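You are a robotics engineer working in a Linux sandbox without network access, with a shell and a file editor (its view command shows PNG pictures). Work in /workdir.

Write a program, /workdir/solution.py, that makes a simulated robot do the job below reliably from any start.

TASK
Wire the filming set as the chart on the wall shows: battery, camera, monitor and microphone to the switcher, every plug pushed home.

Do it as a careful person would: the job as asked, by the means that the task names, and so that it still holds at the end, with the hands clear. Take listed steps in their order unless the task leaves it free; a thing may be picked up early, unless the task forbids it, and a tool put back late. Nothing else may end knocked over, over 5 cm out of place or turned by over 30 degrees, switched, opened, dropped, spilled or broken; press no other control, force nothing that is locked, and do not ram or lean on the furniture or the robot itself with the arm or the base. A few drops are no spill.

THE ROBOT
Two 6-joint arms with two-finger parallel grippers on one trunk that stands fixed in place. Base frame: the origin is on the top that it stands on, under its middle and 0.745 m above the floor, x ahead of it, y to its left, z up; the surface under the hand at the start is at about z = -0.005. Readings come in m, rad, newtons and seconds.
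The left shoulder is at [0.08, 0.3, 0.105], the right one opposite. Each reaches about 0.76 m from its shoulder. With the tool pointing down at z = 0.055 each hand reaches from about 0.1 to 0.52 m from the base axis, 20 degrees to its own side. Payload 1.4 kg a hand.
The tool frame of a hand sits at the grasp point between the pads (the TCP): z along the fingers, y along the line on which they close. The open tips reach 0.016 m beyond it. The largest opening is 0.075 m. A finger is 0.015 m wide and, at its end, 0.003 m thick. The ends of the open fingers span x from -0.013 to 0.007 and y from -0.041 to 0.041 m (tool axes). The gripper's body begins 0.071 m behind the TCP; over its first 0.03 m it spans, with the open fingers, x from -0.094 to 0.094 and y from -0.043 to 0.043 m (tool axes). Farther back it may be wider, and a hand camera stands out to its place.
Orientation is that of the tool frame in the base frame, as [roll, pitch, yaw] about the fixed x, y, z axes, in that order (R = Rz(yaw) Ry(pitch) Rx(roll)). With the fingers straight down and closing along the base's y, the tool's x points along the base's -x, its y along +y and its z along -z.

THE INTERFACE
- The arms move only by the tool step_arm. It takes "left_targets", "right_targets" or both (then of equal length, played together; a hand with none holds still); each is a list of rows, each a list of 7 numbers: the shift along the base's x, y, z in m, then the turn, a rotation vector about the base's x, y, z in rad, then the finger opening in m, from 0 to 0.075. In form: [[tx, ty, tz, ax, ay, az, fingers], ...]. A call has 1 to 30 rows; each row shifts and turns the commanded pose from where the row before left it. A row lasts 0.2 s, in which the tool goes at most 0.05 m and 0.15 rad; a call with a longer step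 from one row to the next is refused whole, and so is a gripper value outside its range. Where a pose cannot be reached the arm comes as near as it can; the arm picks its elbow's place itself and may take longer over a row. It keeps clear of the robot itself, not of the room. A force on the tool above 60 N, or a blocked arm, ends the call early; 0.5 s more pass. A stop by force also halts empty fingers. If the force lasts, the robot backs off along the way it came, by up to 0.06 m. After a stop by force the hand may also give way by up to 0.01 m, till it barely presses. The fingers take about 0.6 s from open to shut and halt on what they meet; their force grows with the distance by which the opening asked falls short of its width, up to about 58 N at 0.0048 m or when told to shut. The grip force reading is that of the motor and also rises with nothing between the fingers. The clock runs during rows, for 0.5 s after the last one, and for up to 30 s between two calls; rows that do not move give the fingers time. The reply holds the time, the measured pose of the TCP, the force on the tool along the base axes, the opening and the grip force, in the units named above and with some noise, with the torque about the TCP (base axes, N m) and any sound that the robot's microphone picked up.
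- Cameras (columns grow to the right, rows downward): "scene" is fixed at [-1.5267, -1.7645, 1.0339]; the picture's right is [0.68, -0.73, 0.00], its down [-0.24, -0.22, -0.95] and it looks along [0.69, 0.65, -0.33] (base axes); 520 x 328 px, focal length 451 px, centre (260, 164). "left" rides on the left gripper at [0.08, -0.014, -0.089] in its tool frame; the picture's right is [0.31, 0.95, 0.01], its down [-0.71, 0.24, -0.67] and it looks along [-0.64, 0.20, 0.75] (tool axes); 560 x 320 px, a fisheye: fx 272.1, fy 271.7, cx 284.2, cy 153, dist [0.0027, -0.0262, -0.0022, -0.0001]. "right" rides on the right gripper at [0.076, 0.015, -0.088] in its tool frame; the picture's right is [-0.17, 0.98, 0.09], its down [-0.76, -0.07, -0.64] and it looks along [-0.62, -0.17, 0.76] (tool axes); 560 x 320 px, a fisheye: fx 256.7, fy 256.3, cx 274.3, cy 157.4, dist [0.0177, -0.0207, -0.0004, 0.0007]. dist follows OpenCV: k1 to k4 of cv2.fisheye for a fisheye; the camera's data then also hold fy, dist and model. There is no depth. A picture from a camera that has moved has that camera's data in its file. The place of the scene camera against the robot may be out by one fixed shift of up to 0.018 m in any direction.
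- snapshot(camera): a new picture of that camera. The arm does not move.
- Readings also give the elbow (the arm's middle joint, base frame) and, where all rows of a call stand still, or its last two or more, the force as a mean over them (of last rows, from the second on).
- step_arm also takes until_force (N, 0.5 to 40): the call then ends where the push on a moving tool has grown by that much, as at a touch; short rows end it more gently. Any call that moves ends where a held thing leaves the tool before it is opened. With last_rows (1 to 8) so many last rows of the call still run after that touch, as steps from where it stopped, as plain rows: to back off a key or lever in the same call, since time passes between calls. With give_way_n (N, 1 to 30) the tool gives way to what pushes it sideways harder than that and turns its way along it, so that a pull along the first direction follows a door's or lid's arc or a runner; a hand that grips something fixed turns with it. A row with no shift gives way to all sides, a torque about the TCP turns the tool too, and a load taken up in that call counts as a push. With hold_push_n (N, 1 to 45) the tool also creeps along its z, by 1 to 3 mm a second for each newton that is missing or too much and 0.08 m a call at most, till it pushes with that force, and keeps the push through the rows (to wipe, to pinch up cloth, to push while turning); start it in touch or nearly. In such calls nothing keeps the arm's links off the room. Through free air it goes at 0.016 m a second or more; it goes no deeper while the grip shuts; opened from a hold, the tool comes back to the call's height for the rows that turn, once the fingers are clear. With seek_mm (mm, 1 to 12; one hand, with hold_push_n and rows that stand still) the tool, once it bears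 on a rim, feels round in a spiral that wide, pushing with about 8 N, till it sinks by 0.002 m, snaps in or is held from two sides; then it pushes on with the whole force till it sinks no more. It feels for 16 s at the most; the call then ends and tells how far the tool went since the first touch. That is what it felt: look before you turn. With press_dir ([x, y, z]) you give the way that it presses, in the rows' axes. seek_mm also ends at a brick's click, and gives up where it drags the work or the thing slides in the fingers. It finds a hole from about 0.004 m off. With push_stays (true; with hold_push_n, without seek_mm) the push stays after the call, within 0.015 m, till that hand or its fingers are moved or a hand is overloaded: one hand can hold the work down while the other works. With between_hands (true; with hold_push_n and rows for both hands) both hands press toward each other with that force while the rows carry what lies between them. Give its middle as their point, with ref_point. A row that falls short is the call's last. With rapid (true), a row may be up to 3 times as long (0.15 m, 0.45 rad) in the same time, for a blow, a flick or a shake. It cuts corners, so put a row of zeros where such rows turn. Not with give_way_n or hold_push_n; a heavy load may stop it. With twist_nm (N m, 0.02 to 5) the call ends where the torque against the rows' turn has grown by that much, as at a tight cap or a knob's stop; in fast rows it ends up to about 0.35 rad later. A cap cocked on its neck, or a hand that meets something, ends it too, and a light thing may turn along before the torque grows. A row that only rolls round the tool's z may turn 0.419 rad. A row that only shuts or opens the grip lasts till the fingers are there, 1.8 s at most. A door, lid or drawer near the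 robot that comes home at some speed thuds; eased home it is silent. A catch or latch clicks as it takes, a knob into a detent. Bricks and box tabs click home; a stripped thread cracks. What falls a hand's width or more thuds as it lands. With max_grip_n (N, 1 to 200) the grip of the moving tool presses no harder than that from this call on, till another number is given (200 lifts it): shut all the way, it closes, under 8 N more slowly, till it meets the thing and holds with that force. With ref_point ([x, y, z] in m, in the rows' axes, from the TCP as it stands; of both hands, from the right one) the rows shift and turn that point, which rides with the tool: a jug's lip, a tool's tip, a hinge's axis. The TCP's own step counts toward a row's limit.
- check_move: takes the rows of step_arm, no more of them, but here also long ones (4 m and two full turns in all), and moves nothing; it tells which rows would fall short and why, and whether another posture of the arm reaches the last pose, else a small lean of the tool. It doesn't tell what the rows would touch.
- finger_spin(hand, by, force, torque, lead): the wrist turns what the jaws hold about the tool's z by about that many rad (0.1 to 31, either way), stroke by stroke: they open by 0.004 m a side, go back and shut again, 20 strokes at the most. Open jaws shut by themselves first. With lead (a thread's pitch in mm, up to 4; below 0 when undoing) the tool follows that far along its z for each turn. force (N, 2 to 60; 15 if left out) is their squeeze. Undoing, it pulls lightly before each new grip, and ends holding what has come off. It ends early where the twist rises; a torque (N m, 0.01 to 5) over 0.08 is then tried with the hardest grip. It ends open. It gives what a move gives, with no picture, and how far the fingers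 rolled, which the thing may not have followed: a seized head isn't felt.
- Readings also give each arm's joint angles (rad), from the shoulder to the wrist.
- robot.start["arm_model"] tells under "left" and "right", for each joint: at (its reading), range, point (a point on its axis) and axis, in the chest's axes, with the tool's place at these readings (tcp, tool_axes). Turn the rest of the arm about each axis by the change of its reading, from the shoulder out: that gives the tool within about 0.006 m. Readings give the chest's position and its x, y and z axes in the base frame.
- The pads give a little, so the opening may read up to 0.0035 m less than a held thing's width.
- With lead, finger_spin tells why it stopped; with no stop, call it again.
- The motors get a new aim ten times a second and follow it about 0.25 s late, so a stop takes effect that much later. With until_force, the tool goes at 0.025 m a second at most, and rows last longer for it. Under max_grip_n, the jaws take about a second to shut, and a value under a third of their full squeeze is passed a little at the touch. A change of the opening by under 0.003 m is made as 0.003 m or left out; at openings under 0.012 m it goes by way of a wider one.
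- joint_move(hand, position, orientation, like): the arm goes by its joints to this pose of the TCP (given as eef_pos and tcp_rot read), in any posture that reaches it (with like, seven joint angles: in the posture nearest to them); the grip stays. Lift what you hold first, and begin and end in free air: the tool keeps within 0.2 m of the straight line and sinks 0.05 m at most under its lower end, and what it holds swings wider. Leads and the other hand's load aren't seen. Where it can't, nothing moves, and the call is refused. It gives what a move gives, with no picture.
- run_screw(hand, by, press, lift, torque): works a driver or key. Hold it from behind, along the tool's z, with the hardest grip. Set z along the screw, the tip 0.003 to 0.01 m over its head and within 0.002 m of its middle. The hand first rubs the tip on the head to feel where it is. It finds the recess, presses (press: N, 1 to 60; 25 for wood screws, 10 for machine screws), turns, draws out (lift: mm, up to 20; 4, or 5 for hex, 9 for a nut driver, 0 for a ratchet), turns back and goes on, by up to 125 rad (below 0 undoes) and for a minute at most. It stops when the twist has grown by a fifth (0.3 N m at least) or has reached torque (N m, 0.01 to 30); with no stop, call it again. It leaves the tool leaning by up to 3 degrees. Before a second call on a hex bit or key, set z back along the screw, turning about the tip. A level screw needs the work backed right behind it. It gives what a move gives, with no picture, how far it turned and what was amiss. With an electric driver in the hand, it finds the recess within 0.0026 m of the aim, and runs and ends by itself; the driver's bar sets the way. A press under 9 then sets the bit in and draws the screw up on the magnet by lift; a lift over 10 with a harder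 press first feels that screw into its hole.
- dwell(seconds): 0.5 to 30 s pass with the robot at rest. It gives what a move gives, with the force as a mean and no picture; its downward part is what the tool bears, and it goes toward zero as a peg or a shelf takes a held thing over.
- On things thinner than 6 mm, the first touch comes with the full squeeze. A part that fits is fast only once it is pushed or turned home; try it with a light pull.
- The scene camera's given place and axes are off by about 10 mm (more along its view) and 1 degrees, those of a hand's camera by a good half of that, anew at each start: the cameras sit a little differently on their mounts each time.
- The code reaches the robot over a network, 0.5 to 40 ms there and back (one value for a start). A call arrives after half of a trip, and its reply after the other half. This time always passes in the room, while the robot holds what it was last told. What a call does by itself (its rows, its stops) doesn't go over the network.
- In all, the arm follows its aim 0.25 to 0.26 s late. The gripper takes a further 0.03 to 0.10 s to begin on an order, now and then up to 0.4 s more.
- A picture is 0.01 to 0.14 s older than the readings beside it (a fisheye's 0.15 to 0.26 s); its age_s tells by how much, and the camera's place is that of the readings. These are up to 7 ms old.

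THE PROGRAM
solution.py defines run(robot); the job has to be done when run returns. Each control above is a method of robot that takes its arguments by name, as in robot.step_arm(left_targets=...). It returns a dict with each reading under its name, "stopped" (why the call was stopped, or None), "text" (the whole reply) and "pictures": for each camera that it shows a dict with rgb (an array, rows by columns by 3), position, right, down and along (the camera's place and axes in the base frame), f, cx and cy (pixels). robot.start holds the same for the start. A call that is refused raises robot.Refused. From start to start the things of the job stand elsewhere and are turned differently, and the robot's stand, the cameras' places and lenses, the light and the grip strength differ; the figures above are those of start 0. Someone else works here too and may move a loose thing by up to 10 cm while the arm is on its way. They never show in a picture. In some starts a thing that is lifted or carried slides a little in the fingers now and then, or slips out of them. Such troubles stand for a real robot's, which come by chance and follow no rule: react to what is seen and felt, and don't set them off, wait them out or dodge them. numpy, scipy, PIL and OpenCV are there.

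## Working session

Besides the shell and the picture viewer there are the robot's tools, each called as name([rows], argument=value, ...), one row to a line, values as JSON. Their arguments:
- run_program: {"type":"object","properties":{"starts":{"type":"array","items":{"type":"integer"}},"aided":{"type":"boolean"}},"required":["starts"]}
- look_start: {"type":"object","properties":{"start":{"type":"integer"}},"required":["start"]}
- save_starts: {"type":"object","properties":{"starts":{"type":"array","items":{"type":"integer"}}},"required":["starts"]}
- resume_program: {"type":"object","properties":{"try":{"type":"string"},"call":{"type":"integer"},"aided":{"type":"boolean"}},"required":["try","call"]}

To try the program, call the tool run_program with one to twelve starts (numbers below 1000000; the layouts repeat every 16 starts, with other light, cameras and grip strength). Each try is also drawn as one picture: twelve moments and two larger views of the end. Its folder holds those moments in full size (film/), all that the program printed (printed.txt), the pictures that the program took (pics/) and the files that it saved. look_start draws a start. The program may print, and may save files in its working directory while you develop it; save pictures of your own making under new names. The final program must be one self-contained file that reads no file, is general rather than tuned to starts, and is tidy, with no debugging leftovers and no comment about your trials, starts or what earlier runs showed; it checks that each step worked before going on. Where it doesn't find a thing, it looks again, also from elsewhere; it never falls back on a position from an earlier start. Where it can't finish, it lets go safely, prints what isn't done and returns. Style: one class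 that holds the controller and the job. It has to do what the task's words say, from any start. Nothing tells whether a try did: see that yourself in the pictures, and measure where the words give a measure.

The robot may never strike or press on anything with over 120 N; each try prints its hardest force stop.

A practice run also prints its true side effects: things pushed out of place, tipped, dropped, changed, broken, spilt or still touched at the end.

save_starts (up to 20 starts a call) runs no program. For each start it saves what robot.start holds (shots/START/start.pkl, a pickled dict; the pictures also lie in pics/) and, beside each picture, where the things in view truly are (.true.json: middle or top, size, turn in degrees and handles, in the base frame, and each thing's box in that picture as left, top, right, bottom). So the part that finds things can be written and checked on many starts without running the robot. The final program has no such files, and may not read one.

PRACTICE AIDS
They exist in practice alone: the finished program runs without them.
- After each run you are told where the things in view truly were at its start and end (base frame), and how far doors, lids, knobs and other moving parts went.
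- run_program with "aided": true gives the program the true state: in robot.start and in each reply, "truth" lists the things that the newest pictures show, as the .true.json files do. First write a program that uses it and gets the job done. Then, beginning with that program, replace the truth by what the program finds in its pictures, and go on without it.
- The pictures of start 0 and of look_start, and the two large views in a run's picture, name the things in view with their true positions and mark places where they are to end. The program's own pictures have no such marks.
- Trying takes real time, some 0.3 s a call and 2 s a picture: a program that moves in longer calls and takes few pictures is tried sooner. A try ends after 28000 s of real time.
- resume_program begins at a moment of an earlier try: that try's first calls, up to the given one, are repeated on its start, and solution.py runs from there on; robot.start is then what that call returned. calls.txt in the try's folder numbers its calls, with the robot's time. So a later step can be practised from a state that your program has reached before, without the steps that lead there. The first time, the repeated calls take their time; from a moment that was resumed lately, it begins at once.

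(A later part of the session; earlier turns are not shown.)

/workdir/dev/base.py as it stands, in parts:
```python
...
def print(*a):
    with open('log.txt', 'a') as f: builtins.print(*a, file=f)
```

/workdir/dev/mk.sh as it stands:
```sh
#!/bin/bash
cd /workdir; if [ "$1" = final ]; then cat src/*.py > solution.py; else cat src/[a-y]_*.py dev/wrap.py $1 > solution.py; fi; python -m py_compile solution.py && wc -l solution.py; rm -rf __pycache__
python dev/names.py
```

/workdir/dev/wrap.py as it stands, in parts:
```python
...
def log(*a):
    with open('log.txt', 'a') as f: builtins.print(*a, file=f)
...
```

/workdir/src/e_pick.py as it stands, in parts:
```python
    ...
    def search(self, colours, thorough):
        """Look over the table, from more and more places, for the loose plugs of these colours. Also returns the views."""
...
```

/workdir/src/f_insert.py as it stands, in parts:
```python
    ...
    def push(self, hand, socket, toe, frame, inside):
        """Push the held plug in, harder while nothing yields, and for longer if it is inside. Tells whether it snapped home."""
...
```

```bash
cd /workdir; cat src/g_gear.py; cat dev/wrap.py
```

```text
    # ---------------------------------------------------------------- setting the gear straight

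    def run_out(self, place):
        """How far a piece of gear at this place can slide back before it meets the batten."""
        rear = place[:3] + DEPTH * self.scale * ahead(place[3])
        return max(0, (self.batten[:3] - rear) @ ahead(self.batten[3])) / max(0.1, np.cos(place[3] - self.batten[3]))

    def backed(self, name):
        """Whether the batten would take a push on the face of this piece of gear squarely."""
        place = self.gear[name]
        rear = place[:3] + (DEPTH * self.scale + self.run_out(place)) * ahead(place[3])
        aside = (rear - self.batten[:3]) @ ahead(self.batten[3] + np.pi / 2)
        return abs(aside) < BATTEN_HALF - 0.02 and abs(place[3] - self.batten[3]) < 0.16 and self.run_out(place) < 0.055

    def passages(self, name):
        """Clear ways, as rows of places, that take a piece of gear to a square stand at the batten; the best first."""
        place, row, half = self.gear[name], heading(self.batten[3]), DEPTH * self.scale / 2
        body = (np.vstack([self.lattice(np.array(box), 5) for box in self.blocks([name])]) - place[:3]) @ heading(place[3])
        batten = [*(self.batten[:3] + 0.03 * row[:, 0])[:2], self.table, 0.02, BATTEN_HALF, 0.03, self.batten[3]]
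        boxes, found = np.vstack([self.obstacles(but=name), batten]), []
        middle = place[:3] + half * ahead(place[3])
        back, aside, _ = (middle - self.batten[:3]) @ row
        share = np.linspace(0, 1, 15)[:, None]
        yaws = place[3] + (self.batten[3] - place[3]) * (1 - np.cos(np.pi * share[:, 0])) / 2
        for goal, *detour in grid(aside + np.arange(-0.15, 0.151, 0.01), [0, -0.025, -0.05, -0.08], [0, -0.03, 0.03], [0]):
            if abs(goal) < BATTEN_HALF - 0.035:
                way = share * [-half - 0.012 - back, goal - aside, 0] + np.sin(np.pi * share) * detour
                places = np.c_[middle + way @ row.T - half * ahead(yaws), yaws]
                gaps = self.distances(places[:, None, :3] + body @ heading(-yaws), boxes).min((1, 2))
                if gaps.min() > min(0.008, gaps[0] - 0.003) and gaps[-1] > 0.01:
                    found.append((abs(goal) + 0.5 * length(detour) - 3 * np.minimum(gaps, 0.02)[[-1, 4, 7, 10]].sum(), places))
        return [places for _, places in sorted(found, key=lambda passage: passage[0])]

    def holds_on(self, name, places):
        """The best hold on a piece of gear for a passage: its cost, the hand, and the hand's poses."""
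        behind, height, _, twists = HANDLES[name]
        points = places[:, :3] + self.scale * (behind * ahead(places[:, 3]) + (height - SOCKET_HEIGHT) * UP)
        twist, tilt = np.radians(grid(twists, [0, 15, 30, 45, 60])).T
        frames = attitude(places[:, 3] + twist[:, None], tilt[:, None])
        toes, holds = points - frames @ PAD, []
        for hand in SIDE:
            room = np.minimum(self.room(hand, toes, frames, WIDE, but=name).min(1),
                              self.room(hand, (toes - 0.06 * frames[..., 2] + 0.02 * UP)[:, [0, -1]], frames[:, [0, -1]], WIDE).min(1))
            costs = np.where(room > 0.004, 0.01 / room.clip(0.004, 0.02) + 0.5 * tilt + np.abs(np.sin(twist)), np.inf)
            best = np.argmin(costs)
            holds.append((costs[best], hand, toes[best], frames[best]))
        return min(holds, key=lambda hold: hold[0])

    def litter(self, views, place):
        """How much of the leads lies where a piece of gear would stand, from 0 to 1."""
        floor = grid(np.arange(-0.002, 0.06, 0.004), np.arange(-0.044, 0.045, 0.004), [0.005 - SOCKET_HEIGHT])
        points, seen, covered = place[:3] + self.scale * floor @ heading(-place[3]), 0.5, 0
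        for view in views:
            pixels = self.project(view, self.eye(view), points)
            covered, seen = covered + self.sample(sum(self.paint(view).values()), pixels), seen + self.sample(view.bare, pixels)
        return np.sort(covered / seen)[-6:].mean()

    def stands(self, name, views):
        """The best way to stand a piece of gear square before the batten, as a list of one or none."""
        found = []
        for rank, places in enumerate(self.passages(name)[:40]):
            cost, hand, toes, frames = self.holds_on(name, places)
            if np.isfinite(cost) and self.litter(views, places[-1]) < 0.4:
                found.append(Record(name=name, hand=hand, toes=toes, frames=frames, cost=cost + 0.01 * rank))
        return sorted(found, key=lambda stand: stand.cost)[:1]

    def straighten(self, stand):
        """Lift a piece of gear by its top and set it down at its new stand."""
        hand, toes, frames = stand.hand, stand.toes, stand.frames
        self.park(OTHER[hand])
        self.grip[hand] = WIDE
        if not self.travel(hand, toes[0] - 0.06 * frames[0, :, 2] + 0.02 * UP, frames[0]):
            return
        if self.settle(hand, toes[0], frames[0], 0.002, 3) and abs(self.fingers(hand, 0) - HANDLES[stand.name][2]) < 0.008:
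            for weight in range(4, 19, 2):
                if not self.press(hand, toes[0] + 0.006 * UP, frames[0], weight * UP) or self.pose(hand)[0][2] > toes[0, 2] + 0.005:
                    break
            if self.press(hand, toes + 0.016 * UP, frames, weight * UP):
                self.press(hand, toes[-1] + np.outer([0.008, 0.002, 0, 0], UP), frames[-1], np.outer([1, 1, 0.5, 0], weight * UP))
            (toe, frame), place = self.pose(hand), self.gear[stand.name]
            spin = turn_between(frames[0], frame)[2]
            self.gear[stand.name] = np.r_[(toe + turn(spin * UP) @ (place[:3] - toes[0]))[:2], place[2], place[3] + spin]
        self.press(hand, *self.pose(hand), 0 * UP)
        self.fingers(hand, WIDE)
        toe, frame = self.pose(hand)
        self.shift(hand, toe - 0.06 * frame[:, 2] + 0.02 * UP, frame, step=0.012, still=2)

    def shove(self, name):
        """Push a piece of gear back to the batten with shut fingers, away from the leads and off any that it stands on."""
        place, way, frame = self.gear[name], ahead(self.batten[3]), attitude(self.batten[3], 0.9)
        toes = place[:3] - 0.016 * UP + np.outer(np.arange(-0.025, self.run_out(place) - 0.008, 0.006), way)
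        hand = max(SIDE, key=lambda hand: self.room(hand, toes, frame, 0, but=name).min())
        toes = toes[np.minimum.accumulate(self.room(hand, toes, frame, 0, but=name)) > 0.005]
        self.park(OTHER[hand])
        self.grip[hand] = 0
        if len(toes) and self.travel(hand, toes[0], frame):
            self.press(hand, toes, frame, np.outer(2 * np.arange(len(toes)).clip(0, 5), way))
            self.press(hand, *self.pose(hand), 0 * UP)
            toe = self.pose(hand)[0]
            self.gear[name] = place + np.r_[max(0, (toe - place[:3]) @ way + 0.008) * way, 0]
            self.shift(hand, toe - 0.03 * way + 0.02 * UP, frame)


import pickle, builtins, time, traceback, copy
np.set_printoptions(precision=1, suppress=True, linewidth=220)
def log(*a):
    with open('log.txt', 'a') as f: builtins.print(*a, file=f)
d = np.radians
def mm(v): return '[' + ' '.join('%.1f' % (x * 1e3) for x in np.ravel(v)) + ']'
def cm(v): return '[' + ' '.join('%.0f' % (x * 1e3) for x in np.ravel(v)) + ']'
def dg(v): return '<' + ' '.join('%.0f' % ((np.degrees(x) + 180) % 360 - 180) for x in np.ravel(v)) + '>'
class Proxy:
    def __init__(s, r):
        s.r = r; s.start = {k: v for k, v in r.start.items() if k != 'truth'}; s.Refused = r.Refused; s.truth = []; s.calls = 0; s.moves = []; s.last = {}
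        st = dict(s.start); st['pictures'] = {h: {k: v for k, v in p.items() if k != 'rgb'} for h, p in st['pictures'].items()}; pickle.dump(st, open('start.pkl', 'wb'))
    def snapshot(s, **k):
        o = s.r.snapshot(**k); s.calls += 1; s.truth = o.get('truth') or []; s.pic = dict(o['pictures'][k['camera']]); s.pic['rgb'] = np.array(s.pic['rgb'])
        for t in s.truth:
            if t['name'] in GEAR:
                p = np.r_[np.array(t['centre'])[:2] * 1e3, (t['yaw'] + 270) % 360 - 180]; q = s.last.setdefault(t['name'], p)
                if np.abs(p - q).max() > 8: log('      ~', t['name'], cm(q / 1e3), cm(p / 1e3)); s.last[t['name']] = p
        return o
    def check_move(s, **k):
        o = s.r.check_move(**k); s.calls += 1
        if 'every row' not in o['text']: log('    ! check', s.calls, o['text'][:150])
        return o
    def step_arm(s, **k):
        o = s.r.step_arm(**k); s.calls += 1; s.truth = o.get('truth') or s.truth
        s.moves.append((k, {a: v for a, v in o.items() if a not in ('pictures', 'truth', 'text')}))
        if o.get('heard') or (o['stopped'] and 'until_force' not in k): log('    !', s.calls, o.get('heard'), str(o['stopped'])[:90], [f.name for f in traceback.extract_stack() if f.name not in ('drive', 'follow', 'step_arm')][-4:])
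        return o
class Dev(Wirer):
    n = 0; target = None
    def look(self, h):
        v = super().look(h); v.n = self.n; tag = traceback.extract_stack()[-2].name
        pickle.dump(dict(tag=tag, hand=h, pic=self.robot.pic, truth=self.robot.truth, call=self.robot.calls, o={k: x for k, x in self.reading.items() if k not in ('pictures', 'truth')},
                         state={k: getattr(self, k) for k in ('error', 'gear', 'table', 'scale', 'seated', 'held', 'grip', 'target', 'batten', 'stuck')}), open(f's{self.n:03d}.pkl', 'wb')); self.n += 1
        return v
    def tgear(self, name):
        for t in self.robot.truth:
            if t['name'] == name:
                a = d(t['yaw'] + 90); k = max(t['size']) / {'switcher': .254, 'battery': .148, 'camera': .146, 'monitor': .194, 'microphone': .21}[name]
                return np.r_[(np.array(t['centre']) - ahead(a) * t['size'][1] / 2)[:2], t['foot_top_z'][0] + 0.0407 * k, a], k
    def tplug(self, col, near):
        T = [t for t in self.robot.truth if t['name'] == col + ' plug']
        if T:
            t = min(T, key=lambda t: length(np.array(t['centre'])[:2] - near[:2])); return np.array(t['centre']), d(t['yaw'] + 90), d(t['tilt'] - 90), t['size'][2]
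    def rel(self, h):
        g, p = self.tgear(self.target[0]), self.tplug(self.held.colour, self.pose(h)[0])
        if not (g and p): return ''
        u = next(s[0] for s in GEAR[self.target[0]].sockets if s[2] == self.target[1]); S = g[0][:3] + ahead(g[0][3] - np.pi / 2) * u * g[1] / 1e3
        return mm((p[0] + heading(p[1], p[2])[:, 0] * p[3] / 2 - S) @ heading(g[0][3])) + dg([p[1] - g[0][3], p[2]])
    def travel(self, h, toe, frame, *a, **k):
        p = self.pose(h)[0]; r = super().travel(h, toe, frame, *a, **k)
        if not r: log('    NO TRAVEL #%d' % self.n, h, cm(p), cm(toe), dg(self.posture(h, np.asarray(toe, float), frame)), 'at', cm(self.pose(h)[0]), traceback.extract_stack()[-2].name)
        return r
    def settle(self, h, toe, frame, *a):
        r = super().settle(h, toe, frame, *a)
        if not r: log('    NO SETTLE #%d' % self.n, h, cm(toe), cm(self.pose(h)[0] - toe), traceback.extract_stack()[-2].name)
        return r
    def calibrate(self, V):
        r = super().calibrate(V); log('cal k %.3f table %.1f' % (self.scale, self.table * 1e3), ' '.join(n[:3] + cm(g[:2]) + dg(g[3]) for n, g in self.gear.items()))
    def search(self, *a, **k):
        P = super().search(*a, **k); log(' search #%d' % self.n, ' '.join('%s%s%s%.2f' % (p.colour[0], cm(p.place[:2]), dg(p.place[2]) + 'R' * int(p.rolled), p.score) for p in sum(P[0].values(), []))); return P
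    def straighten(self, s):
        b = self.batten; self.td = ''; self.tr = []; self.p0 = np.zeros(3), np.eye(3); g = self.gear[s.name]; super().straighten(s); log('DO STAND', s.name, *[cm(((p - b)[:3] @ heading(b[3]))[:2]) + dg(p[3] - b[3]) for p in (g, self.gear[s.name])], self.td)
    def look_for(self, names):
        V = super().look_for(names)
        if V: log('   LF', ''.join(n[:3] for n in sorted(names)) + str(len(V)))
        return V
    def shove(self, n):
        self.tr = []; self.p0 = np.zeros(3), np.eye(3); a = self.run_out(self.gear[n]); super().shove(n); log('DO SHOVE', n, cm([a, self.run_out(self.gear[n])]))
    def press_home(self, s):
        self.target = s; self.td = self.gs = ''; r = super().press_home(s); self.target = None; log('  PRESS_HOME #%d' % self.n, s, r, self.td); return r
    def carry_out(self, c, V):
        log('DO call %d #%d t%.0f' % (self.robot.calls, self.n, self.reading['t']), c.hand, c.plug.colour, cm(c.spot[:2]), dg(c.spot[2]), 'way', dg(c.way), 'cord%.0f' % (c.spot[3] * 100) * c.on_cord + '?' * (not c.plug.seen), c.socket if not c.goals else c.kind + ' ' + cm(c.goals[0][0][:2]) + dg(np.arctan2(*c.goals[0][2][1::-1])), 'cost %.1f' % c.cost)
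        super().carry_out(c, V); log('  ==> STUCK' if c.socket in self.stuck else '  ==> SEATED' if c.socket in self.seated else '  ==> -')
    def touch_down(self, h, toe, frame):
        r = super().touch_down(h, toe, frame); self.td = mm(self.pose(h)[0] - toe); return r
    def fingers(self, h, o):
        r = super().fingers(h, o)
        if o == 0: self.td += ' shut' + mm(r)
        return r
    def take(self, g, V):
        self.td = ''; r = super().take(g, V); wo = r and self.ways_out(r); log('  take', bool(r), self.td, r and dg(r.way) + cm(r.opening) + ' CL%.2f' % r.clutter * int(r.clutter > .25) + (' BACK%.0f' % (length(wo[0]) * 1e3) * bool(wo[0].any()) if len(wo) else ' NOWAYOUT')); return r
    def gauge(self, V):
        q = super().gauge(V); self.gs += ' #%d q%.2f' % (V[-1].n, q) + (mm(self.held.seat[:3]) + dg(self.held.seat[3:5])) * (len(V) > 1); return q
    def sight(self, v, s, depth, **k):
        g = self.gear[s[0]].copy(); r = super().sight(v, s, depth, **k); self.gs += ' sight%d' % r + mm((self.gear[s[0]] - g)[:3] @ heading(g[3]))
        if depth == .008: log('    after', self.gs, mm((self.tip(v.hand) - self.socket(*s)) @ heading(g[3])), 'true', self.rel(v.hand)); self.gs = ''
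        return r
    def plug_in(self, h, s, roll):
        self.target = s; self.gs = ' ROLL' * bool(roll); r = super().plug_in(h, s, roll); self.target = None
        if self.gs: log('  ', self.gs)
        return r
    def push(self, h, so, toe, frame, **a):
        way = ahead(self.gear[so[0]][3]); self.tr = []; self.p0 = toe, np.array([way, np.cross(UP, way), UP]); s = mm(self.p0[1] @ (self.pose(h)[0] - toe)) + ' true' + (self.rel(h) if self.target else '')
        r = super().push(h, so, toe, frame, **a); log('  ', self.gs, 'push', s.split('true')[1], 'SNAP' * r, self.tr[-2] if len(self.tr) > 1 else ''); self.gs = ''
        with open('push.txt', 'a') as f: builtins.print(self.target, self.robot.calls, s, *self.tr, sep='\n  ', file=f)
        return r
    def press(self, h, toe, frame, F, *a):
        r = super().press(h, toe, frame, F, *a); self.tr.append('%.0f' % length(np.atleast_2d(F)[0, :2]) + mm(self.p0[1] @ (self.pose(h)[0] - self.p0[0])) + (self.rel(h) if self.target else '') + 'F' + cm(self.p0[1] @ self.reading[h + '_wrist_force'] / 1e3)); return r
def run(robot):
    w = Dev(Proxy(robot)); t = time.time()
    try: w.run()
    except Exception: log(traceback.format_exc()); print('EXCEPTION')
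    pickle.dump(w.robot.moves, open('moves.pkl', 'wb')); log('END seated', len(w.seated), 'calls', w.robot.calls, 'pics', w.n, 't %.0f real %.0f' % (w.reading['t'], time.time() - t))
```

```bash
cd /workdir; grep -ho "passed its limit at [0-9]* N" runs/0[34]*/log.txt | awk '{print $5}' | sort -n | tr '\n' ' '; echo; cat > dev/t76.py <<'E'
import glob,re,numpy as np
rows=[]
for d in sorted(glob.glob('/workdir/runs/03[7-9]_*')+glob.glob('/workdir/runs/04*_*')):
    try: P=re.split(r'\n(?=\S)',open(d+'/push.txt').read().strip())
    except: continue
    lines=open(d+'/log.txt').read().split('\n')
    L=[i for i,l in enumerate(lines) if re.search(r' push (?!.*press)',l) and '!' not in l]
    if len(L)!=len(P): print('mismatch',d,len(L),len(P)); continue
    for p,i in zip(P,L):
        T=np.array([[float(x) for x in m] for m in re.findall(r'\n  (\d+)\[(\S+) (\S+) (\S+?)\]',p)])[:-1]
        if not len(T): continue
        snap='SNAP' in lines[i]; aft=re.findall(r'\] \[(\S+) (\S+) (\S+?)\] true',lines[i+1]) if not snap else []
        kind='snap' if snap else 'home' if not aft else 'miss' if float(aft[0][0])<3 else 'in'
        rows.append((kind,d.split('/')[-1],T))
for k in ('snap','in','home'):
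    z=np.array([T[:,3].min() for kk,_,T in rows if kk==k]); print(k,len(z),np.sort(z)[:14])
for kk,d,T in rows:
    if kk=='miss': print(d,' '.join('%d:%.0f/%.1f'%(t[0],t[2],t[3]) for t in T if t[0]>=16)[:150])
E
python dev/t76.py
```

```text
60 65 66 68 71 73 74 90 
snap 500 [-4.1 -3.5 -3.3 -3.3 -2.9 -2.9 -2.7 -2.6 -2.4 -2.4 -2.2 -2.2 -1.8 -1.8]
in 7 [-13.1  -8.8  -3.6  -2.1  -1.9  -1.3   1.3]
home 10 [-8.8 -2.7 -2.5 -2.3 -1.8 -1.6 -1.5 -1.4 -0.6 -0.2]
037_start37 16:1/0.5 18:2/0.6 20:3/0.4 24:3/0.7 28:6/-3.6 26:8/-8.3
037_start41 16:2/1.5 18:2/1.9 20:4/1.6 24:5/1.7 28:5/1.5 32:12/-4.1 30:19/-9.2
038_start49 16:-0/1.7 18:-1/1.9 20:-1/2.4 24:-1/-1.9 22:-2/-8.5
038_start55 16:-1/0.3 18:-1/0.7 20:-2/0.8 24:-2/0.6 28:-2/0.8 32:-6/-2.2 30:-9/-5.0
039_start57 16:0/0.9 18:0/1.1 20:0/1.3 24:0/0.8 28:-2/-2.6 26:-4/-9.3
039_start57 16:1/1.3 18:2/1.4 20:2/1.4 24:2/0.5 28:1/0.5 32:8/-3.9 30:12/-8.2
039_start59 16:-0/0.5 18:-0/0.7 20:-0/0.9 24:-0/0.9 28:-2/-3.4 26:-4/-7.5
040_start57 16:-1/-0.6 18:-2/-0.7 20:-2/-1.1 24:-3/-2.8 28:-2/-2.7 32:-2/-3.1 36:-2/-3.3 40:-7/-5.0 38:-12/-10.7
040_start73 16:0/0.4 18:0/0.4 20:0/0.4 24:0/0.4 28:0/0.4 32:0/0.4 36:0/0.4 40:0/0.4 40:0/0.4
044_start65 16:-3/-0.1 18:-3/-0.1 20:-4/-0.2 24:-4/-0.3 28:-3/0.0 32:-9/-3.5 30:-13/-9.2
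044_start65 16:-2/-0.4 18:-2/-0.3 20:-2/-0.2 24:-2/-0.3 28:-2/-0.8 32:-2/-0.8 36:-8/-3.5 34:-15/-10.1
044_start73 16:2/0.3 18:2/0.6 20:2/0.6 24:4/-1.9 22:7/-3.5
044_start73 16:2/0.3 18:2/0.3 20:2/0.3 24:6/-4.8 22:8/-9.0
045_start74 16:-1/1.1 18:-2/1.0 20:-2/1.0 24:-2/0.9 28:-2/1.0 32:-2/0.5 36:-8/-0.8 34:-16/-10.1
045_start76 16:1/1.5 18:1/1.7 20:1/2.0 24:1/2.1 28:1/1.9 32:1/1.8 36:7/-0.1 34:11/-6.1
046_start153 16:-1/0.7 18:-2/0.9 20:-2/1.0 24:-2/0.8 28:-2/0.9 32:-2/0.7 36:-2/0.4 40:-9/-2.0 38:-18/-6.9
046_start153 16:2/2.6 18:2/2.8 20:3/3.3 24:2/3.0 28:2/3.0 32:8/-2.0 30:13/-4.7
046_start96 16:-2/-0.3 18:-3/0.1 20:-5/-1.0 20:-5/-0.8 24:-5/-0.6 28:-5/-0.8 32:-5/-0.6 36:-5/-0.9 40:-12/-2.7 38:-22/-14.0
```

```bash
cd /workdir; grep -H -B1 "passed its limit" runs/0[34]*/log.txt | sed -E 's/ +/ /g; s/runs.//; s/.log.txt//; s/the commanded pose is now the measured?//; s/the force on the tool passed its limit//' | cut -c1-170; cat >> dev/t76.py <<'E'
print()
for kk,d,T in rows:
    j=np.flatnonzero(np.diff(T[:,0])<0)
    if kk!='miss' and len(j): print(kk,d,' '.join('%d:%.0f/%.0f/%.1f'%tuple(t) for t in T[max(0,j[0]-1):])[:150])
E
python dev/t76.py | sed -n '/^$/,$p'; grep -n "def drive" -A38 src/b_motion.py
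```

```text
032_start29-DO call 591 #139 t1105 left white [302 20] <-97> way <0 37> ('switcher', '12 V') cost 0.5
032_start29: ! 597 None stopped in row 4 (left hand):  at 90 N (the readings ['take', 'settle', 'settle', 'shift']
--
033_start37-DO call 399 #84 t716 left white [296 181] <-29> way <0 32> lay [260 200]<-94> cost 5.5
033_start37: ! 406 None stopped in row 3 (left hand):  at 60 N (the readings ['take', 'settle', 'settle', 'shift']
--
033_start37-DO call 427 #94 t765 left white [297 257] <-36> way <0 37> ('switcher', '12 V') cost 2.6
033_start37: ! 432 None stopped in row 5 (left hand):  at 66 N (the readings ['take', 'hover', 'travel', 'travel']
--
033_start37-DO call 454 #106 t826 left white [302 178] <-30> way <0 32> lay [260 200]<-94> cost 5.6
033_start37: ! 461 None stopped in row 4 (left hand):  at 68 N (the readings ['take', 'settle', 'settle', 'shift']
--
033_start37-DO call 549 #139 t1022 left white [297 244] <-28> way <0 37> ('switcher', '12 V') cost 3.0
033_start37: ! 556 None stopped in row 2 (left hand):  at 74 N (the readings ['take', 'settle', 'settle', 'shift']
--
033_start37-DO call 610 #161 t1149 left white [303 244] <-29> way <0 37> ('switcher', '12 V') cost 2.6
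033_start37: ! 615 None stopped in row 2 (left hand):  at 73 N (the readings ['take', 'settle', 'settle', 'shift']
--
046_start153- ! 323 None stopped in row 9 (right hand): the arm was blocked;  ['push', 'push', 'press', 'press']
046_start153: ! 324 None stopped in row 10 (right hand):  at 65 N (the readin ['push', 'push', 'press', 'press']
--
046_start96- ! 647 None stopped in row 8 (right hand): the arm was blocked;  ['push', 'push', 'press', 'press']
046_start96: ! 648 None stopped in row 10 (right hand):  at 71 N (the readin ['push', 'push', 'press', 'press']

home 037_start45 20:42/2/1.1 24:38/-0/-0.1 22:47/2/0.2 22:40/0/-1.4
snap 037_start45 27:41/2/5.4 27:33/2/2.1 25:36/3/-2.6
snap 039_start59 24:5/-1/0.4 28:-9/-3/-4.1 26:6/-2/-1.4
home 040_start64 28:47/11/0.5 32:45/10/0.9 30:46/9/0.2
home 043_start73 32:46/-0/-0.2 36:38/5/3.6 34:41/7/-1.3
in 043_start80 20:32/3/2.8 24:21/2/0.3 22:24/3/-1.9
snap 044_start121 24:6/-0/2.3 28:-8/-3/-1.3 26:9/-2/-0.1
home 044_start137 36:57/-6/-2.4 40:51/-3/-1.2 38:51/1/-1.7
home 044_start71 24:67/-6/1.4 28:61/-11/0.3 26:62/-11/-1.5
snap 044_start71 24:45/-5/2.1 28:38/-4/-0.4 26:39/-4/-1.6 24:40/-5/-1.2 22:49/-5/0.2 22:54/-5/0.6
in 044_start73 36:23/1/-3.0 40:16/3/-7.3 38:17/6/-13.1
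in 044_start73 32:27/2/-1.5 36:24/3/-2.1 34:28/4/-3.6
in 044_start73 24:22/2/-0.3 28:6/5/-6.0 26:10/9/-8.8
home 044_start73 24:22/2/1.0 28:10/4/-3.7 26:10/8/-5.8 24:9/11/-8.1 22:8/13/-8.8
home 044_start73 36:51/-3/-1.1 40:45/1/1.4 38:45/3/-1.0
snap 045_start74 20:33/2/1.6 24:28/3/-0.1 22:42/4/0.3
in 046_start83 24:42/1/1.6 27:39/1/-0.0 25:41/1/-1.3
in 046_start85 28:18/-5/2.3 32:10/-6/3.0 30:11/-8/2.4
in 046_start86 24:36/6/2.1 24:32/7/-0.9 22:33/8/-2.1
home 046_start86 24:38/3/4.3 26:28/2/0.3 24:31/3/-2.5 22:33/3/-2.4 20:41/4/-0.8 20:42/4/-1.5 20:42/4/-2.0
home 046_start96 36:75/-71/0.4 40:73/-72/-1.1 38:73/-72/-1.8
149:    def drive(self, hand, path, still=0, wary=False, **options):
150-        """Send the motors on from their last aim through these angles; if wary, only where the robot's body isn't in the way."""
151-        toes, frames, _, _ = self.chain(hand, np.vstack([self.aim[hand], *path]))
152-        tcps, steps = toes - frames @ TOE, []
153-        for i in range(len(path)):
154-            step = np.r_[tcps[i + 1] - tcps[i], turn_between(frames[i], frames[i + 1])]
155-            parts = int(max(length(step[:3]) / 0.049, length(step[3:]) / 0.148)) + 1
156-            steps += [step / parts] * parts
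157-        rows = [[*map(float, step), float(self.grip[hand])] for step in steps + [[0] * 6] * still]
158-        if wary and "robot's body" in self.robot.check_move(**{hand + '_targets': rows[:30]})['text']:
159-            return False
160-        for first in range(0, len(rows), 30):
161-            self.reading = self.robot.step_arm(**{hand + '_targets': rows[first:first + 30]}, **options)
162-            self.listen(self.reading)
163-            if self.reading['stopped']:
164-                self.aim[hand] = self.motors(hand)
165-                return False
166-        if len(path):
167-            self.aim[hand] = path[-1]
168-        return True
169-
170-    def listen(self, reply):
171-        """Count the sounds of plugs that snap home and that pop out."""
172-        self.snaps += str(reply.get('heard')).count('snap')
173-        self.pops += str(reply.get('heard')).count('pop')
174-        return reply
175-
176-    def follow(self, hand, path, still=0, **options):
177-        """Move through free air along true joint angles."""
178-        self.aim[hand] = self.motors(hand)
179-        motors = path - self.offsets(hand, path - self.error[hand][:6])
180-        return self.drive(hand, np.clip(motors, LOWEST + 0.01, HIGHEST - 0.01), still, **options)
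181-
182-    def straight(self, hand, start, goal, step):
183-        """The postures on the toe's straight line between two postures, without the first."""
184-        (toe, end), (frame, last), _, _ = self.chain(hand, np.array([start, goal]))
185-        spin = turn_between(frame, last)
186-        count = int(max(length(end - toe) / step, length(spin) / 0.12)) + 1
187-        share = np.arange(1, count + 1)[:, None] / count
```

```bash
cd /workdir; dev/mk.sh final; cp solution.py keep/final047.py; grep -nE "open\(|pickle|truth|import |print\(|^class |imwrite|sleep" solution.py; awk 'length>140' solution.py | wc -l; grep -nE '#|"""' src/b_motion.py src/c_faces.py src/d_wall.py | cut -d: -f3- | sed 's/^ *//' | cut -c1-150; python -m pyflakes solution.py 2>&1 | head -3
```

```text
1872 solution.py
2:from collections import Counter
3:from functools import partial
4:from itertools import product
5:from types import SimpleNamespace as Record
7:import cv2
8:import numpy as np
9:from scipy.ndimage import grey_closing, grey_erosion
10:from scipy.spatial.transform import Rotation
189:class Wirer:
1860:            print('The robot refused a call:', refusal)
1868:                print(f'Not done: the {name} is not wired to the switcher.')
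0
"""Finds the gear and the leads with the hand cameras and plugs the leads in, one end at a time."""
# ---------------------------------------------------------------- kinematics
"""Toe position, tool orientation, and the joints' points and axes, for one posture or many."""
"""The joint angles for one pose or many; NaN where a pose is too far away."""
"""By how much the joints truly differ from the motors' readings: zero errors and sag."""
"""How far (rad) postures stay from the joints' ends and from a stretched elbow."""
# ---------------------------------------------------------------- keeping clear
"""Centres and radii of balls that cover the hand and the forearm."""
"""Upright boxes round pieces of gear: middle, half sizes and yaw."""
"""The distances from points to boxes; the last axis runs over the boxes."""
"""How far the hand is from where the robot would hold it off its own upper arm, shoulder and foot."""
"""The gap between the arm in these postures and the gear, the seated plugs and the robot."""
# ---------------------------------------------------------------- moving
"""Send the motors on from their last aim through these angles; if wary, only where the robot's body isn't in the way."""
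"""Count the sounds of plugs that snap home and that pop out."""
"""Move through free air along true joint angles."""
"""The postures on the toe's straight line between two postures, without the first."""
"""The postures between two postures as the joints turn evenly, without the first."""
"""A clear path to a posture, high above the leads. A tether (point, radius) keeps it within a cord's reach."""
if attempt < 2 or len(found) > 5 * self.holds(hand):  # a detour drags a held lead along
"""Go to a pose round whatever is in the way. Tells whether the hand got there."""
"""Go straight to a pose nearby, as far as the arm reaches. Tells whether the hand got there."""
"""Correct the hand's pose until the soft joints have truly brought it there. Tells whether it came close."""
"""The gap that the arm has round it in these poses; below zero where it can't take them."""
"""The sockets of a piece of gear that have a plug in them."""
# ---------------------------------------------------------------- cameras
"""Where a camera is said to sit on its hand."""
"""The true place and axes of the camera that took a view."""
# ---------------------------------------------------------------- finding the gear by its printed faces
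"""Write text centred on (x, y), all in mm. Returns where each letter begins and ends."""
"""A drawing of a face, centred on its row of sockets, and its landmarks: x, y, half width, half height."""
"""Base points of a face's points, x to the right and y down (mm)."""
"""Find a face's landmarks within reach (mm) of where they should be: x, y, column, row, score."""
"""The landmarks of a face that shows about where place puts it, and its place by them; or None."""
"""The fine detail of an image, with strong contrasts evened out."""
"""Scan upright planes of all bearings and distances for faces. Returns the best guesses for each."""
"""Search views for these pieces of gear; a face goes to the piece whose drawing fits it best."""
"""The pixels of the open fingers' toes: where the fingertips' edges show in all these views."""
"""Fit the arms' and cameras' errors, the gear's places and the scale to all landmarks in these views."""
"""Read a face that stands within a few centimetres of place."""
# ---------------------------------------------------------------- reading the chart
"""The fine detail of dark texts within these bounds (mm), at 2 mm to a pixel."""
"""Find the chart, and the batten by it. Returns the switcher's socket for each name that could be read."""
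python3.13: No module named pyflakes
```

run_program(starts=[200,201,202,203,204,205,206,207], aided=false)

```text
start 200: the program ran to its end; ended at 1067 s after 606 calls; force stops 0; side effects: none; picture: runs/047_start200/film.png
truly, at the start (base frame, m): yellow lead middle [0.231, -0.029, -0.003]; yellow plug middle [0.192, 0.179, 0.001], turned -13.0 degrees; yellow plug middle [0.251, -0.237, 0.001], turned 163.0 degrees; red lead middle [0.283, 0.035, -0.002]; red plug middle [0.264, 0.239, 0.0], turned -11.0 degrees; red plug middle [0.219, -0.141, 0.001], turned 128.0 degrees; white lead middle [0.308, -0.042, 0.0]; white plug middle [0.353, 0.171, 0.001], turned -23.0 degrees; white plug middle [0.311, -0.261, 0.001], turned 174.0 degrees; blue lead middle [0.359, 0.081, -0.003]; blue plug middle [0.31, 0.286, 0.0], turned 41.0 degrees; blue plug middle [0.393, -0.134, 0.0], turned -158.0 degrees; camera middle [0.439, 0.31, 0.07], turned -48.0 degrees; microphone middle [0.443, -0.328, 0.102], turned -147.0 degrees; battery middle [0.412, 0.442, 0.071], turned -52.0 degrees; monitor middle [0.487, -0.171, 0.094], turned -86.0 degrees
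truly, at the end (base frame, m): yellow lead middle [0.321, -0.174, 0.024]; yellow plug middle [0.408, -0.019, 0.037], turned -87.0 degrees; yellow plug middle [0.428, -0.32, 0.037], turned -85.0 degrees; red lead middle [0.28, 0.162, 0.013]; red plug middle [0.383, 0.24, 0.036], turned -89.0 degrees; red plug middle [0.393, 0.066, 0.036], turned -87.0 degrees; white lead middle [0.278, 0.24, 0.014]; white plug middle [0.376, 0.364, 0.036], turned -87.0 degrees; white plug middle [0.389, 0.151, 0.036], turned -87.0 degrees; blue lead middle [0.307, -0.093, 0.014]; blue plug middle [0.395, 0.024, 0.037], turned 91.0 degrees; blue plug middle [0.406, -0.177, 0.036], turned -85.0 degrees; small fountain tier middle [0.225, 0.513, 0.009], turned -138.0 degrees; large fountain tier middle [0.202, 0.641, 0.013], turned -57.0 degrees; battery middle [0.455, 0.369, 0.071], turned -86.0 degrees; camera middle [0.463, 0.245, 0.07], turned -86.0 degrees

start 201: the program ran to its end; ended at 1066 s after 605 calls; force stops 0; side effects: none; picture: runs/047_start201/film.png
truly, at the start (base frame, m): yellow lead middle [0.138, -0.156, -0.005]; yellow plug middle [0.16, 0.058, -0.001], turned -31.0 degrees; yellow plug middle [0.144, -0.38, -0.001], turned 168.0 degrees; red lead middle [0.229, 0.11, -0.005]; red plug middle [0.269, 0.304, -0.001], turned -30.0 degrees; red plug middle [0.185, -0.071, -0.001], turned 113.0 degrees; white lead middle [0.261, -0.009, -0.004]; white plug middle [0.302, 0.207, -0.001], turned -13.0 degrees; white plug middle [0.25, -0.231, -0.001], turned 179.0 degrees; blue lead middle [0.318, -0.017, -0.005]; blue plug middle [0.402, 0.187, -0.001], turned -28.0 degrees; blue plug middle [0.273, -0.234, -0.001], turned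 172.0 degrees; battery middle [0.512, 0.287, 0.071], turned -65.0 degrees; monitor middle [0.392, -0.303, 0.095], turned -105.0 degrees; small fountain tier middle [0.448, 0.389, 0.008], turned -82.0 degrees; microphone middle [0.299, -0.421, 0.104], turned -157.0 degrees
truly, at the end (base frame, m): yellow lead middle [0.232, -0.261, 0.025]; yellow plug middle [0.363, -0.135, 0.036], turned 74.0 degrees; yellow plug middle [0.283, -0.431, 0.036], turned 78.0 degrees; red lead middle [0.283, 0.071, 0.011]; red plug middle [0.398, 0.14, 0.036], turned -101.0 degrees; red plug middle [0.376, -0.047, 0.036], turned -106.0 degrees; white lead middle [0.313, 0.172, 0.012]; white plug middle [0.43, 0.254, 0.036], turned -102.0 degrees; white plug middle [0.398, 0.037, 0.035], turned -105.0 degrees; blue lead middle [0.235, -0.156, 0.011]; blue plug middle [0.364, -0.09, 0.035], turned -105.0 degrees; blue plug middle [0.31, -0.281, 0.035], turned -104.0 degrees; microphone middle [0.353, -0.446, 0.104], turned -102.0 degrees; monitor middle [0.391, -0.302, 0.095], turned -105.0 degrees; small fountain tier middle [0.448, 0.389, 0.008], turned -82.0 degrees; large fountain tier middle [0.459, 0.529, 0.011], turned -130.0 degrees

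start 202: the program ran to its end; ended at 1754 s after 866 calls; force stops 0; side effects: none; picture: runs/047_start202/film.png
truly, at the start (base frame, m): yellow lead middle [0.185, 0.129, -0.001]; yellow plug middle [0.194, 0.346, 0.003], turned 29.0 degrees; yellow plug middle [0.197, -0.096, 0.003], turned 176.0 degrees; red lead middle [0.186, -0.003, 0.001]; red plug middle [0.26, 0.12, 0.002], turned -94.0 degrees; red plug middle [0.204, -0.206, 0.002], turned 172.0 degrees; white lead middle [0.331, -0.075, -0.001]; white plug middle [0.371, 0.141, 0.003], turned -9.0 degrees; white plug middle [0.27, -0.285, 0.003], turned 166.0 degrees; blue lead middle [0.293, 0.074, -0.001]; blue plug middle [0.31, 0.284, 0.002], turned -41.0 degrees; blue plug middle [0.304, -0.146, 0.002], turned 180.0 degrees; battery middle [0.449, 0.377, 0.07], turned -71.0 degrees; camera middle [0.472, 0.198, 0.069], turned -97.0 degrees; microphone middle [0.416, -0.408, 0.101], turned -130.0 degrees; monitor middle [0.449, -0.231, 0.093], turned -94.0 degrees
truly, at the end (base frame, m): yellow lead middle [0.285, -0.216, 0.024]; yellow plug middle [0.386, -0.062, 0.038], turned -96.0 degrees; yellow plug middle [0.355, -0.384, 0.037], turned -95.0 degrees; red lead middle [0.272, -0.108, 0.014]; red plug middle [0.382, -0.019, 0.037], turned -98.0 degrees; red plug middle [0.37, -0.226, 0.037], turned -94.0 degrees; white lead middle [0.296, 0.222, 0.03]; white plug middle [0.396, 0.32, 0.037], turned 88.0 degrees; white plug middle [0.397, 0.104, 0.037], turned -99.0 degrees; blue lead middle [0.295, 0.159, 0.014]; blue plug middle [0.391, 0.214, 0.037], turned -105.0 degrees; blue plug middle [0.385, 0.021, 0.036], turned -96.0 degrees; microphone middle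 [0.423, -0.389, 0.101], turned -94.0 degrees; small fountain tier middle [0.391, 0.479, 0.011], turned -58.0 degrees; battery middle [0.473, 0.316, 0.07], turned -94.0 degrees; large fountain tier middle [0.301, 0.627, 0.014], turned -99.0 degrees

start 203: the program ran to its end; ended at 925 s after 535 calls; force stops 0; side effects: none; picture: runs/047_start203/film.png
truly, at the start (base frame, m): yellow lead middle [0.224, 0.035, -0.003]; yellow plug middle [0.203, 0.244, 0.001], turned 39.0 degrees; red lead middle [0.339, 0.058, -0.003]; red plug middle [0.3, 0.274, 0.0], turned 23.0 degrees; red plug middle [0.344, -0.163, 0.0], turned -179.0 degrees; white lead middle [0.245, -0.039, -0.003]; white plug middle [0.314, 0.172, 0.001], turned -15.0 degrees; white plug middle [0.181, -0.251, 0.001], turned 160.0 degrees; blue lead middle [0.319, -0.104, -0.001]; blue plug middle [0.385, 0.101, 0.0], turned -16.0 degrees; blue plug middle [0.292, -0.319, 0.0], turned -168.0 degrees; battery middle [0.511, 0.313, 0.069], turned -96.0 degrees; microphone middle [0.375, -0.408, 0.099], turned -85.0 degrees; monitor middle [0.447, -0.264, 0.092], turned -99.0 degrees; camera middle [0.489, 0.159, 0.068], turned -90.0 degrees; fountain crown middle [0.512, 0.434, 0.008], turned -60.0 degrees
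truly, at the end (base frame, m): yellow lead middle [0.296, -0.235, 0.023]; yellow plug middle [0.408, -0.092, 0.036], turned -98.0 degrees; yellow plug middle [0.362, -0.406, 0.036], turned -99.0 degrees; red lead middle [0.32, 0.093, 0.012]; red plug middle [0.439, 0.175, 0.035], turned -99.0 degrees; red plug middle [0.411, -0.01, 0.036], turned -97.0 degrees; white lead middle [0.345, 0.219, 0.014]; white plug middle [0.461, 0.324, 0.035], turned -99.0 degrees; white plug middle [0.424, 0.073, 0.036], turned -97.0 degrees; blue lead middle [0.304, -0.109, 0.015]; blue plug middle [0.405, -0.05, 0.035], turned -99.0 degrees; blue plug middle [0.375, -0.253, 0.035], turned -99.0 degrees; small fountain tier middle [0.38, 0.491, 0.009], turned -149.0 degrees; microphone middle [0.429, -0.416, 0.099], turned -99.0 degrees; monitor middle [0.452, -0.265, 0.092], turned -99.0 degrees; fountain crown middle [0.512, 0.434, 0.008], turned -60.0 degrees

start 204: the program ran to its end; ended at 1252 s after 661 calls; force stops 0; side effects: none; picture: runs/047_start204/film.png
truly, at the start (base frame, m): yellow lead middle [0.237, -0.089, -0.002]; yellow plug middle [0.197, 0.133, 0.002], turned 25.0 degrees; yellow plug middle [0.222, -0.315, 0.002], turned -173.0 degrees; red lead middle [0.315, 0.061, 0.001]; red plug middle [0.266, 0.271, 0.001], turned 28.0 degrees; red plug middle [0.326, -0.152, 0.003], turned 177.0 degrees; white lead middle [0.349, -0.088, 0.001]; white plug middle [0.316, 0.123, 0.003], turned -4.0 degrees; white plug middle [0.408, -0.297, 0.002], turned -180.0 degrees; blue lead middle [0.359, 0.059, -0.002]; blue plug middle [0.356, 0.273, 0.001], turned 12.0 degrees; blue plug middle [0.394, -0.127, 0.001], turned -149.0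 degrees; battery middle [0.357, 0.38, 0.068], turned -90.0 degrees; camera middle [0.434, 0.249, 0.067], turned -87.0 degrees; microphone middle [0.542, -0.329, 0.099], turned -107.0 degrees; monitor middle [0.537, -0.168, 0.091], turned -80.0 degrees
truly, at the end (base frame, m): yellow lead middle [0.377, -0.181, 0.018]; yellow plug middle [0.452, -0.023, 0.036], turned -80.0 degrees; yellow plug middle [0.491, -0.323, 0.036], turned -82.0 degrees; red lead middle [0.298, 0.139, 0.014]; red plug middle [0.381, 0.238, 0.035], turned -78.0 degrees; red plug middle [0.428, 0.055, 0.036], turned -80.0 degrees; white lead middle [0.293, 0.246, 0.017]; white plug middle [0.356, 0.351, 0.035], turned -77.0 degrees; white plug middle [0.416, 0.136, 0.036], turned -81.0 degrees; blue lead middle [0.356, -0.106, 0.012]; blue plug middle [0.436, 0.015, 0.035], turned -80.0 degrees; blue plug middle [0.469, -0.18, 0.036], turned -81.0 degrees; small fountain tier middle [0.305, 0.483, 0.01], turned -139.0 degrees; battery middle [0.432, 0.364, 0.068], turned -80.0 degrees; camera middle [0.457, 0.253, 0.067], turned -79.0 degrees; large fountain tier middle [0.218, 0.694, 0.014], turned -25.0 degrees

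start 205: the program ran to its end; ended at 1008 s after 588 calls; force stops 0; side effects: none; picture: runs/047_start205/film.png
truly, at the start (base frame, m): yellow lead middle [0.203, -0.177, -0.005]; yellow plug middle [0.137, 0.047, -0.001], turned 19.0 degrees; yellow plug middle [0.253, -0.404, -0.001], turned -164.0 degrees; red lead middle [0.216, -0.046, -0.004]; red plug middle [0.237, 0.175, -0.002], turned 0.0 degrees; red plug middle [0.182, -0.266, -0.002], turned 170.0 degrees; white lead middle [0.305, -0.019, -0.005]; white plug middle [0.35, 0.199, -0.001], turned -7.0 degrees; white plug middle [0.247, -0.233, -0.001], turned 166.0 degrees; blue lead middle [0.339, 0.066, -0.004]; blue plug middle [0.347, 0.283, -0.002], turned -34.0 degrees; blue plug middle [0.329, -0.154, -0.002], turned 163.0 degrees; battery middle [0.522, 0.318, 0.07], turned -130.0 degrees; monitor middle [0.431, -0.277, 0.095], turned -97.0 degrees; camera middle [0.502, 0.159, 0.069], turned -99.0 degrees; microphone middle [0.377, -0.451, 0.103], turned -158.0 degrees
truly, at the end (base frame, m): yellow lead middle [0.272, -0.237, 0.023]; yellow plug middle [0.395, -0.094, 0.036], turned -99.0 degrees; yellow plug middle [0.323, -0.414, 0.036], turned -100.0 degrees; red lead middle [0.269, -0.134, 0.01]; red plug middle [0.391, -0.05, 0.035], turned -99.0 degrees; red plug middle [0.35, -0.266, 0.035], turned -98.0 degrees; white lead middle [0.313, 0.2, 0.014]; white plug middle [0.423, 0.29, 0.035], turned -98.0 degrees; white plug middle [0.414, 0.08, 0.035], turned -100.0 degrees; blue lead middle [0.3, 0.089, 0.013]; blue plug middle [0.419, 0.174, 0.036], turned -103.0 degrees; blue plug middle [0.399, -0.006, 0.035], turned -99.0 degrees; small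 fountain tier middle [0.34, 0.455, 0.007], turned -157.0 degrees; microphone middle [0.394, -0.427, 0.103], turned -100.0 degrees; monitor middle [0.431, -0.277, 0.095], turned -97.0 degrees; battery middle [0.504, 0.278, 0.07], turned -99.0 degrees

start 206: the program ran to its end; ended at 878 s after 520 calls; force stops 0; side effects: none; picture: runs/047_start206/film.png
truly, at the start (base frame, m): yellow lead middle [0.179, -0.107, 0.0]; yellow plug middle [0.295, -0.3, 0.004], turned -166.0 degrees; red lead middle [0.242, 0.118, 0.0]; red plug middle [0.181, 0.328, 0.004], turned 14.0 degrees; red plug middle [0.327, -0.087, 0.004], turned -160.0 degrees; white lead middle [0.36, -0.057, 0.002]; white plug middle [0.276, 0.147, 0.004], turned 21.0 degrees; white plug middle [0.427, -0.267, 0.004], turned -166.0 degrees; blue lead middle [0.319, 0.105, 0.0]; blue plug middle [0.275, 0.322, 0.004], turned 11.0 degrees; blue plug middle [0.352, -0.114, 0.004], turned -175.0 degrees; camera middle [0.437, 0.281, 0.073], turned -75.0 degrees; battery middle [0.391, 0.4, 0.074], turned -79.0 degrees; monitor middle [0.522, -0.153, 0.097], turned -80.0 degrees; microphone middle [0.531, -0.324, 0.105], turned -48.0 degrees; small fountain tier middle [0.309, 0.525, 0.012], turned -42.0 degrees
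truly, at the end (base frame, m): yellow lead middle [0.344, -0.181, 0.025]; yellow plug middle [0.417, -0.008, 0.04], turned -80.0 degrees; yellow plug middle [0.446, -0.329, 0.04], turned -80.0 degrees; red lead middle [0.273, 0.137, 0.018]; red plug middle [0.359, 0.26, 0.041], turned -76.0 degrees; red plug middle [0.392, 0.073, 0.04], turned -77.0 degrees; white lead middle [0.245, 0.252, 0.016]; white plug middle [0.377, 0.158, 0.039], turned -76.0 degrees; blue lead middle [0.322, -0.058, 0.019]; blue plug middle [0.398, 0.034, 0.039], turned -85.0 degrees; blue plug middle [0.444, -0.166, 0.04], turned -82.0 degrees; battery middle [0.393, 0.402, 0.074], turned -80.0 degrees; large fountain tier middle [0.209, 0.625, 0.016], turned -99.0 degrees; camera middle [0.436, 0.281, 0.073], turned -75.0 degrees; medium fountain tier middle [0.344, 0.655, 0.014], turned -116.0 degrees; microphone middle [0.515, -0.317, 0.105], turned -80.0 degrees

start 207: the program ran to its end; ended at 810 s after 498 calls; force stops 0; side effects: none; picture: runs/047_start207/film.png
truly, at the start (base frame, m): yellow lead middle [0.113, -0.038, -0.004]; yellow plug middle [0.167, 0.144, 0.0], turned -51.0 degrees; yellow plug middle [0.229, -0.218, 0.0], turned -130.0 degrees; red lead middle [0.236, 0.125, -0.004]; red plug middle [0.219, 0.346, -0.001], turned 4.0 degrees; red plug middle [0.252, -0.096, -0.001], turned -176.0 degrees; white lead middle [0.248, 0.018, -0.002]; white plug middle [0.268, 0.228, 0.0], turned -21.0 degrees; white plug middle [0.314, -0.19, 0.0], turned -149.0 degrees; blue lead middle [0.364, -0.056, -0.004]; blue plug middle [0.379, 0.159, -0.001], turned -17.0 degrees; blue plug middle [0.401, -0.272, -0.001], turned 179.0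 degrees; battery middle [0.373, 0.344, 0.069], turned -21.0 degrees; camera middle [0.49, 0.238, 0.068], turned -94.0 degrees; monitor middle [0.495, -0.197, 0.092], turned -91.0 degrees; microphone middle [0.484, -0.379, 0.1], turned -105.0 degrees
truly, at the end (base frame, m): yellow lead middle [0.334, -0.189, 0.022]; yellow plug middle [0.431, -0.039, 0.035], turned -91.0 degrees; yellow plug middle [0.428, -0.347, 0.035], turned -91.0 degrees; red lead middle [0.313, -0.089, 0.012]; red plug middle [0.421, 0.003, 0.035], turned -91.0 degrees; red plug middle [0.419, -0.196, 0.035], turned -91.0 degrees; white lead middle [0.32, 0.251, 0.013]; white plug middle [0.424, 0.36, 0.035], turned -90.0 degrees; white plug middle [0.422, 0.13, 0.035], turned -91.0 degrees; blue lead middle [0.317, 0.137, 0.011]; blue plug middle [0.423, 0.237, 0.035], turned -92.0 degrees; blue plug middle [0.421, 0.046, 0.035], turned -91.0 degrees; small fountain tier middle [0.288, 0.488, 0.008], turned -88.0 degrees; large fountain tier middle [0.253, 0.67, 0.012], turned -120.0 degrees; fountain crown middle [0.433, 0.518, 0.007], turned -124.0 degrees; battery middle [0.504, 0.359, 0.069], turned -91.0 degrees
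```

```bash
cd /workdir; wc -c runs/047*/printed.txt | head -8; head -3 runs/047_start202/calls.txt | cut -c1-200; ls runs/047_start202; for d in runs/047*; do echo $d $(grep -c -i snap\\b $d/calls.txt) $(grep -ci thud $d/calls.txt) $(grep -ci pop $d/calls.txt) $(grep -ci stop $d/calls.txt); done; ls runs/047_start202/pics | tail -3
```

```text
0 runs/047_start200/printed.txt
0 runs/047_start201/printed.txt
0 runs/047_start202/printed.txt
0 runs/047_start203/printed.txt
0 runs/047_start204/printed.txt
0 runs/047_start205/printed.txt
0 runs/047_start206/printed.txt
0 runs/047_start207/printed.txt
1 1.5 s step_arm
2 3.1 s step_arm
3 4.4 s step_arm
calls.txt
film
film.png
pics
printed.txt
solution.py
runs/047_start200 0 0 0 0
runs/047_start201 0 0 0 0
runs/047_start202 0 0 0 0
runs/047_start203 0 0 0 0
runs/047_start204 0 0 0 0
runs/047_start205 0 0 0 0
runs/047_start206 0 0 0 0
runs/047_start207 0 0 0 0
896_right.png
898_right.json
898_right.png
```

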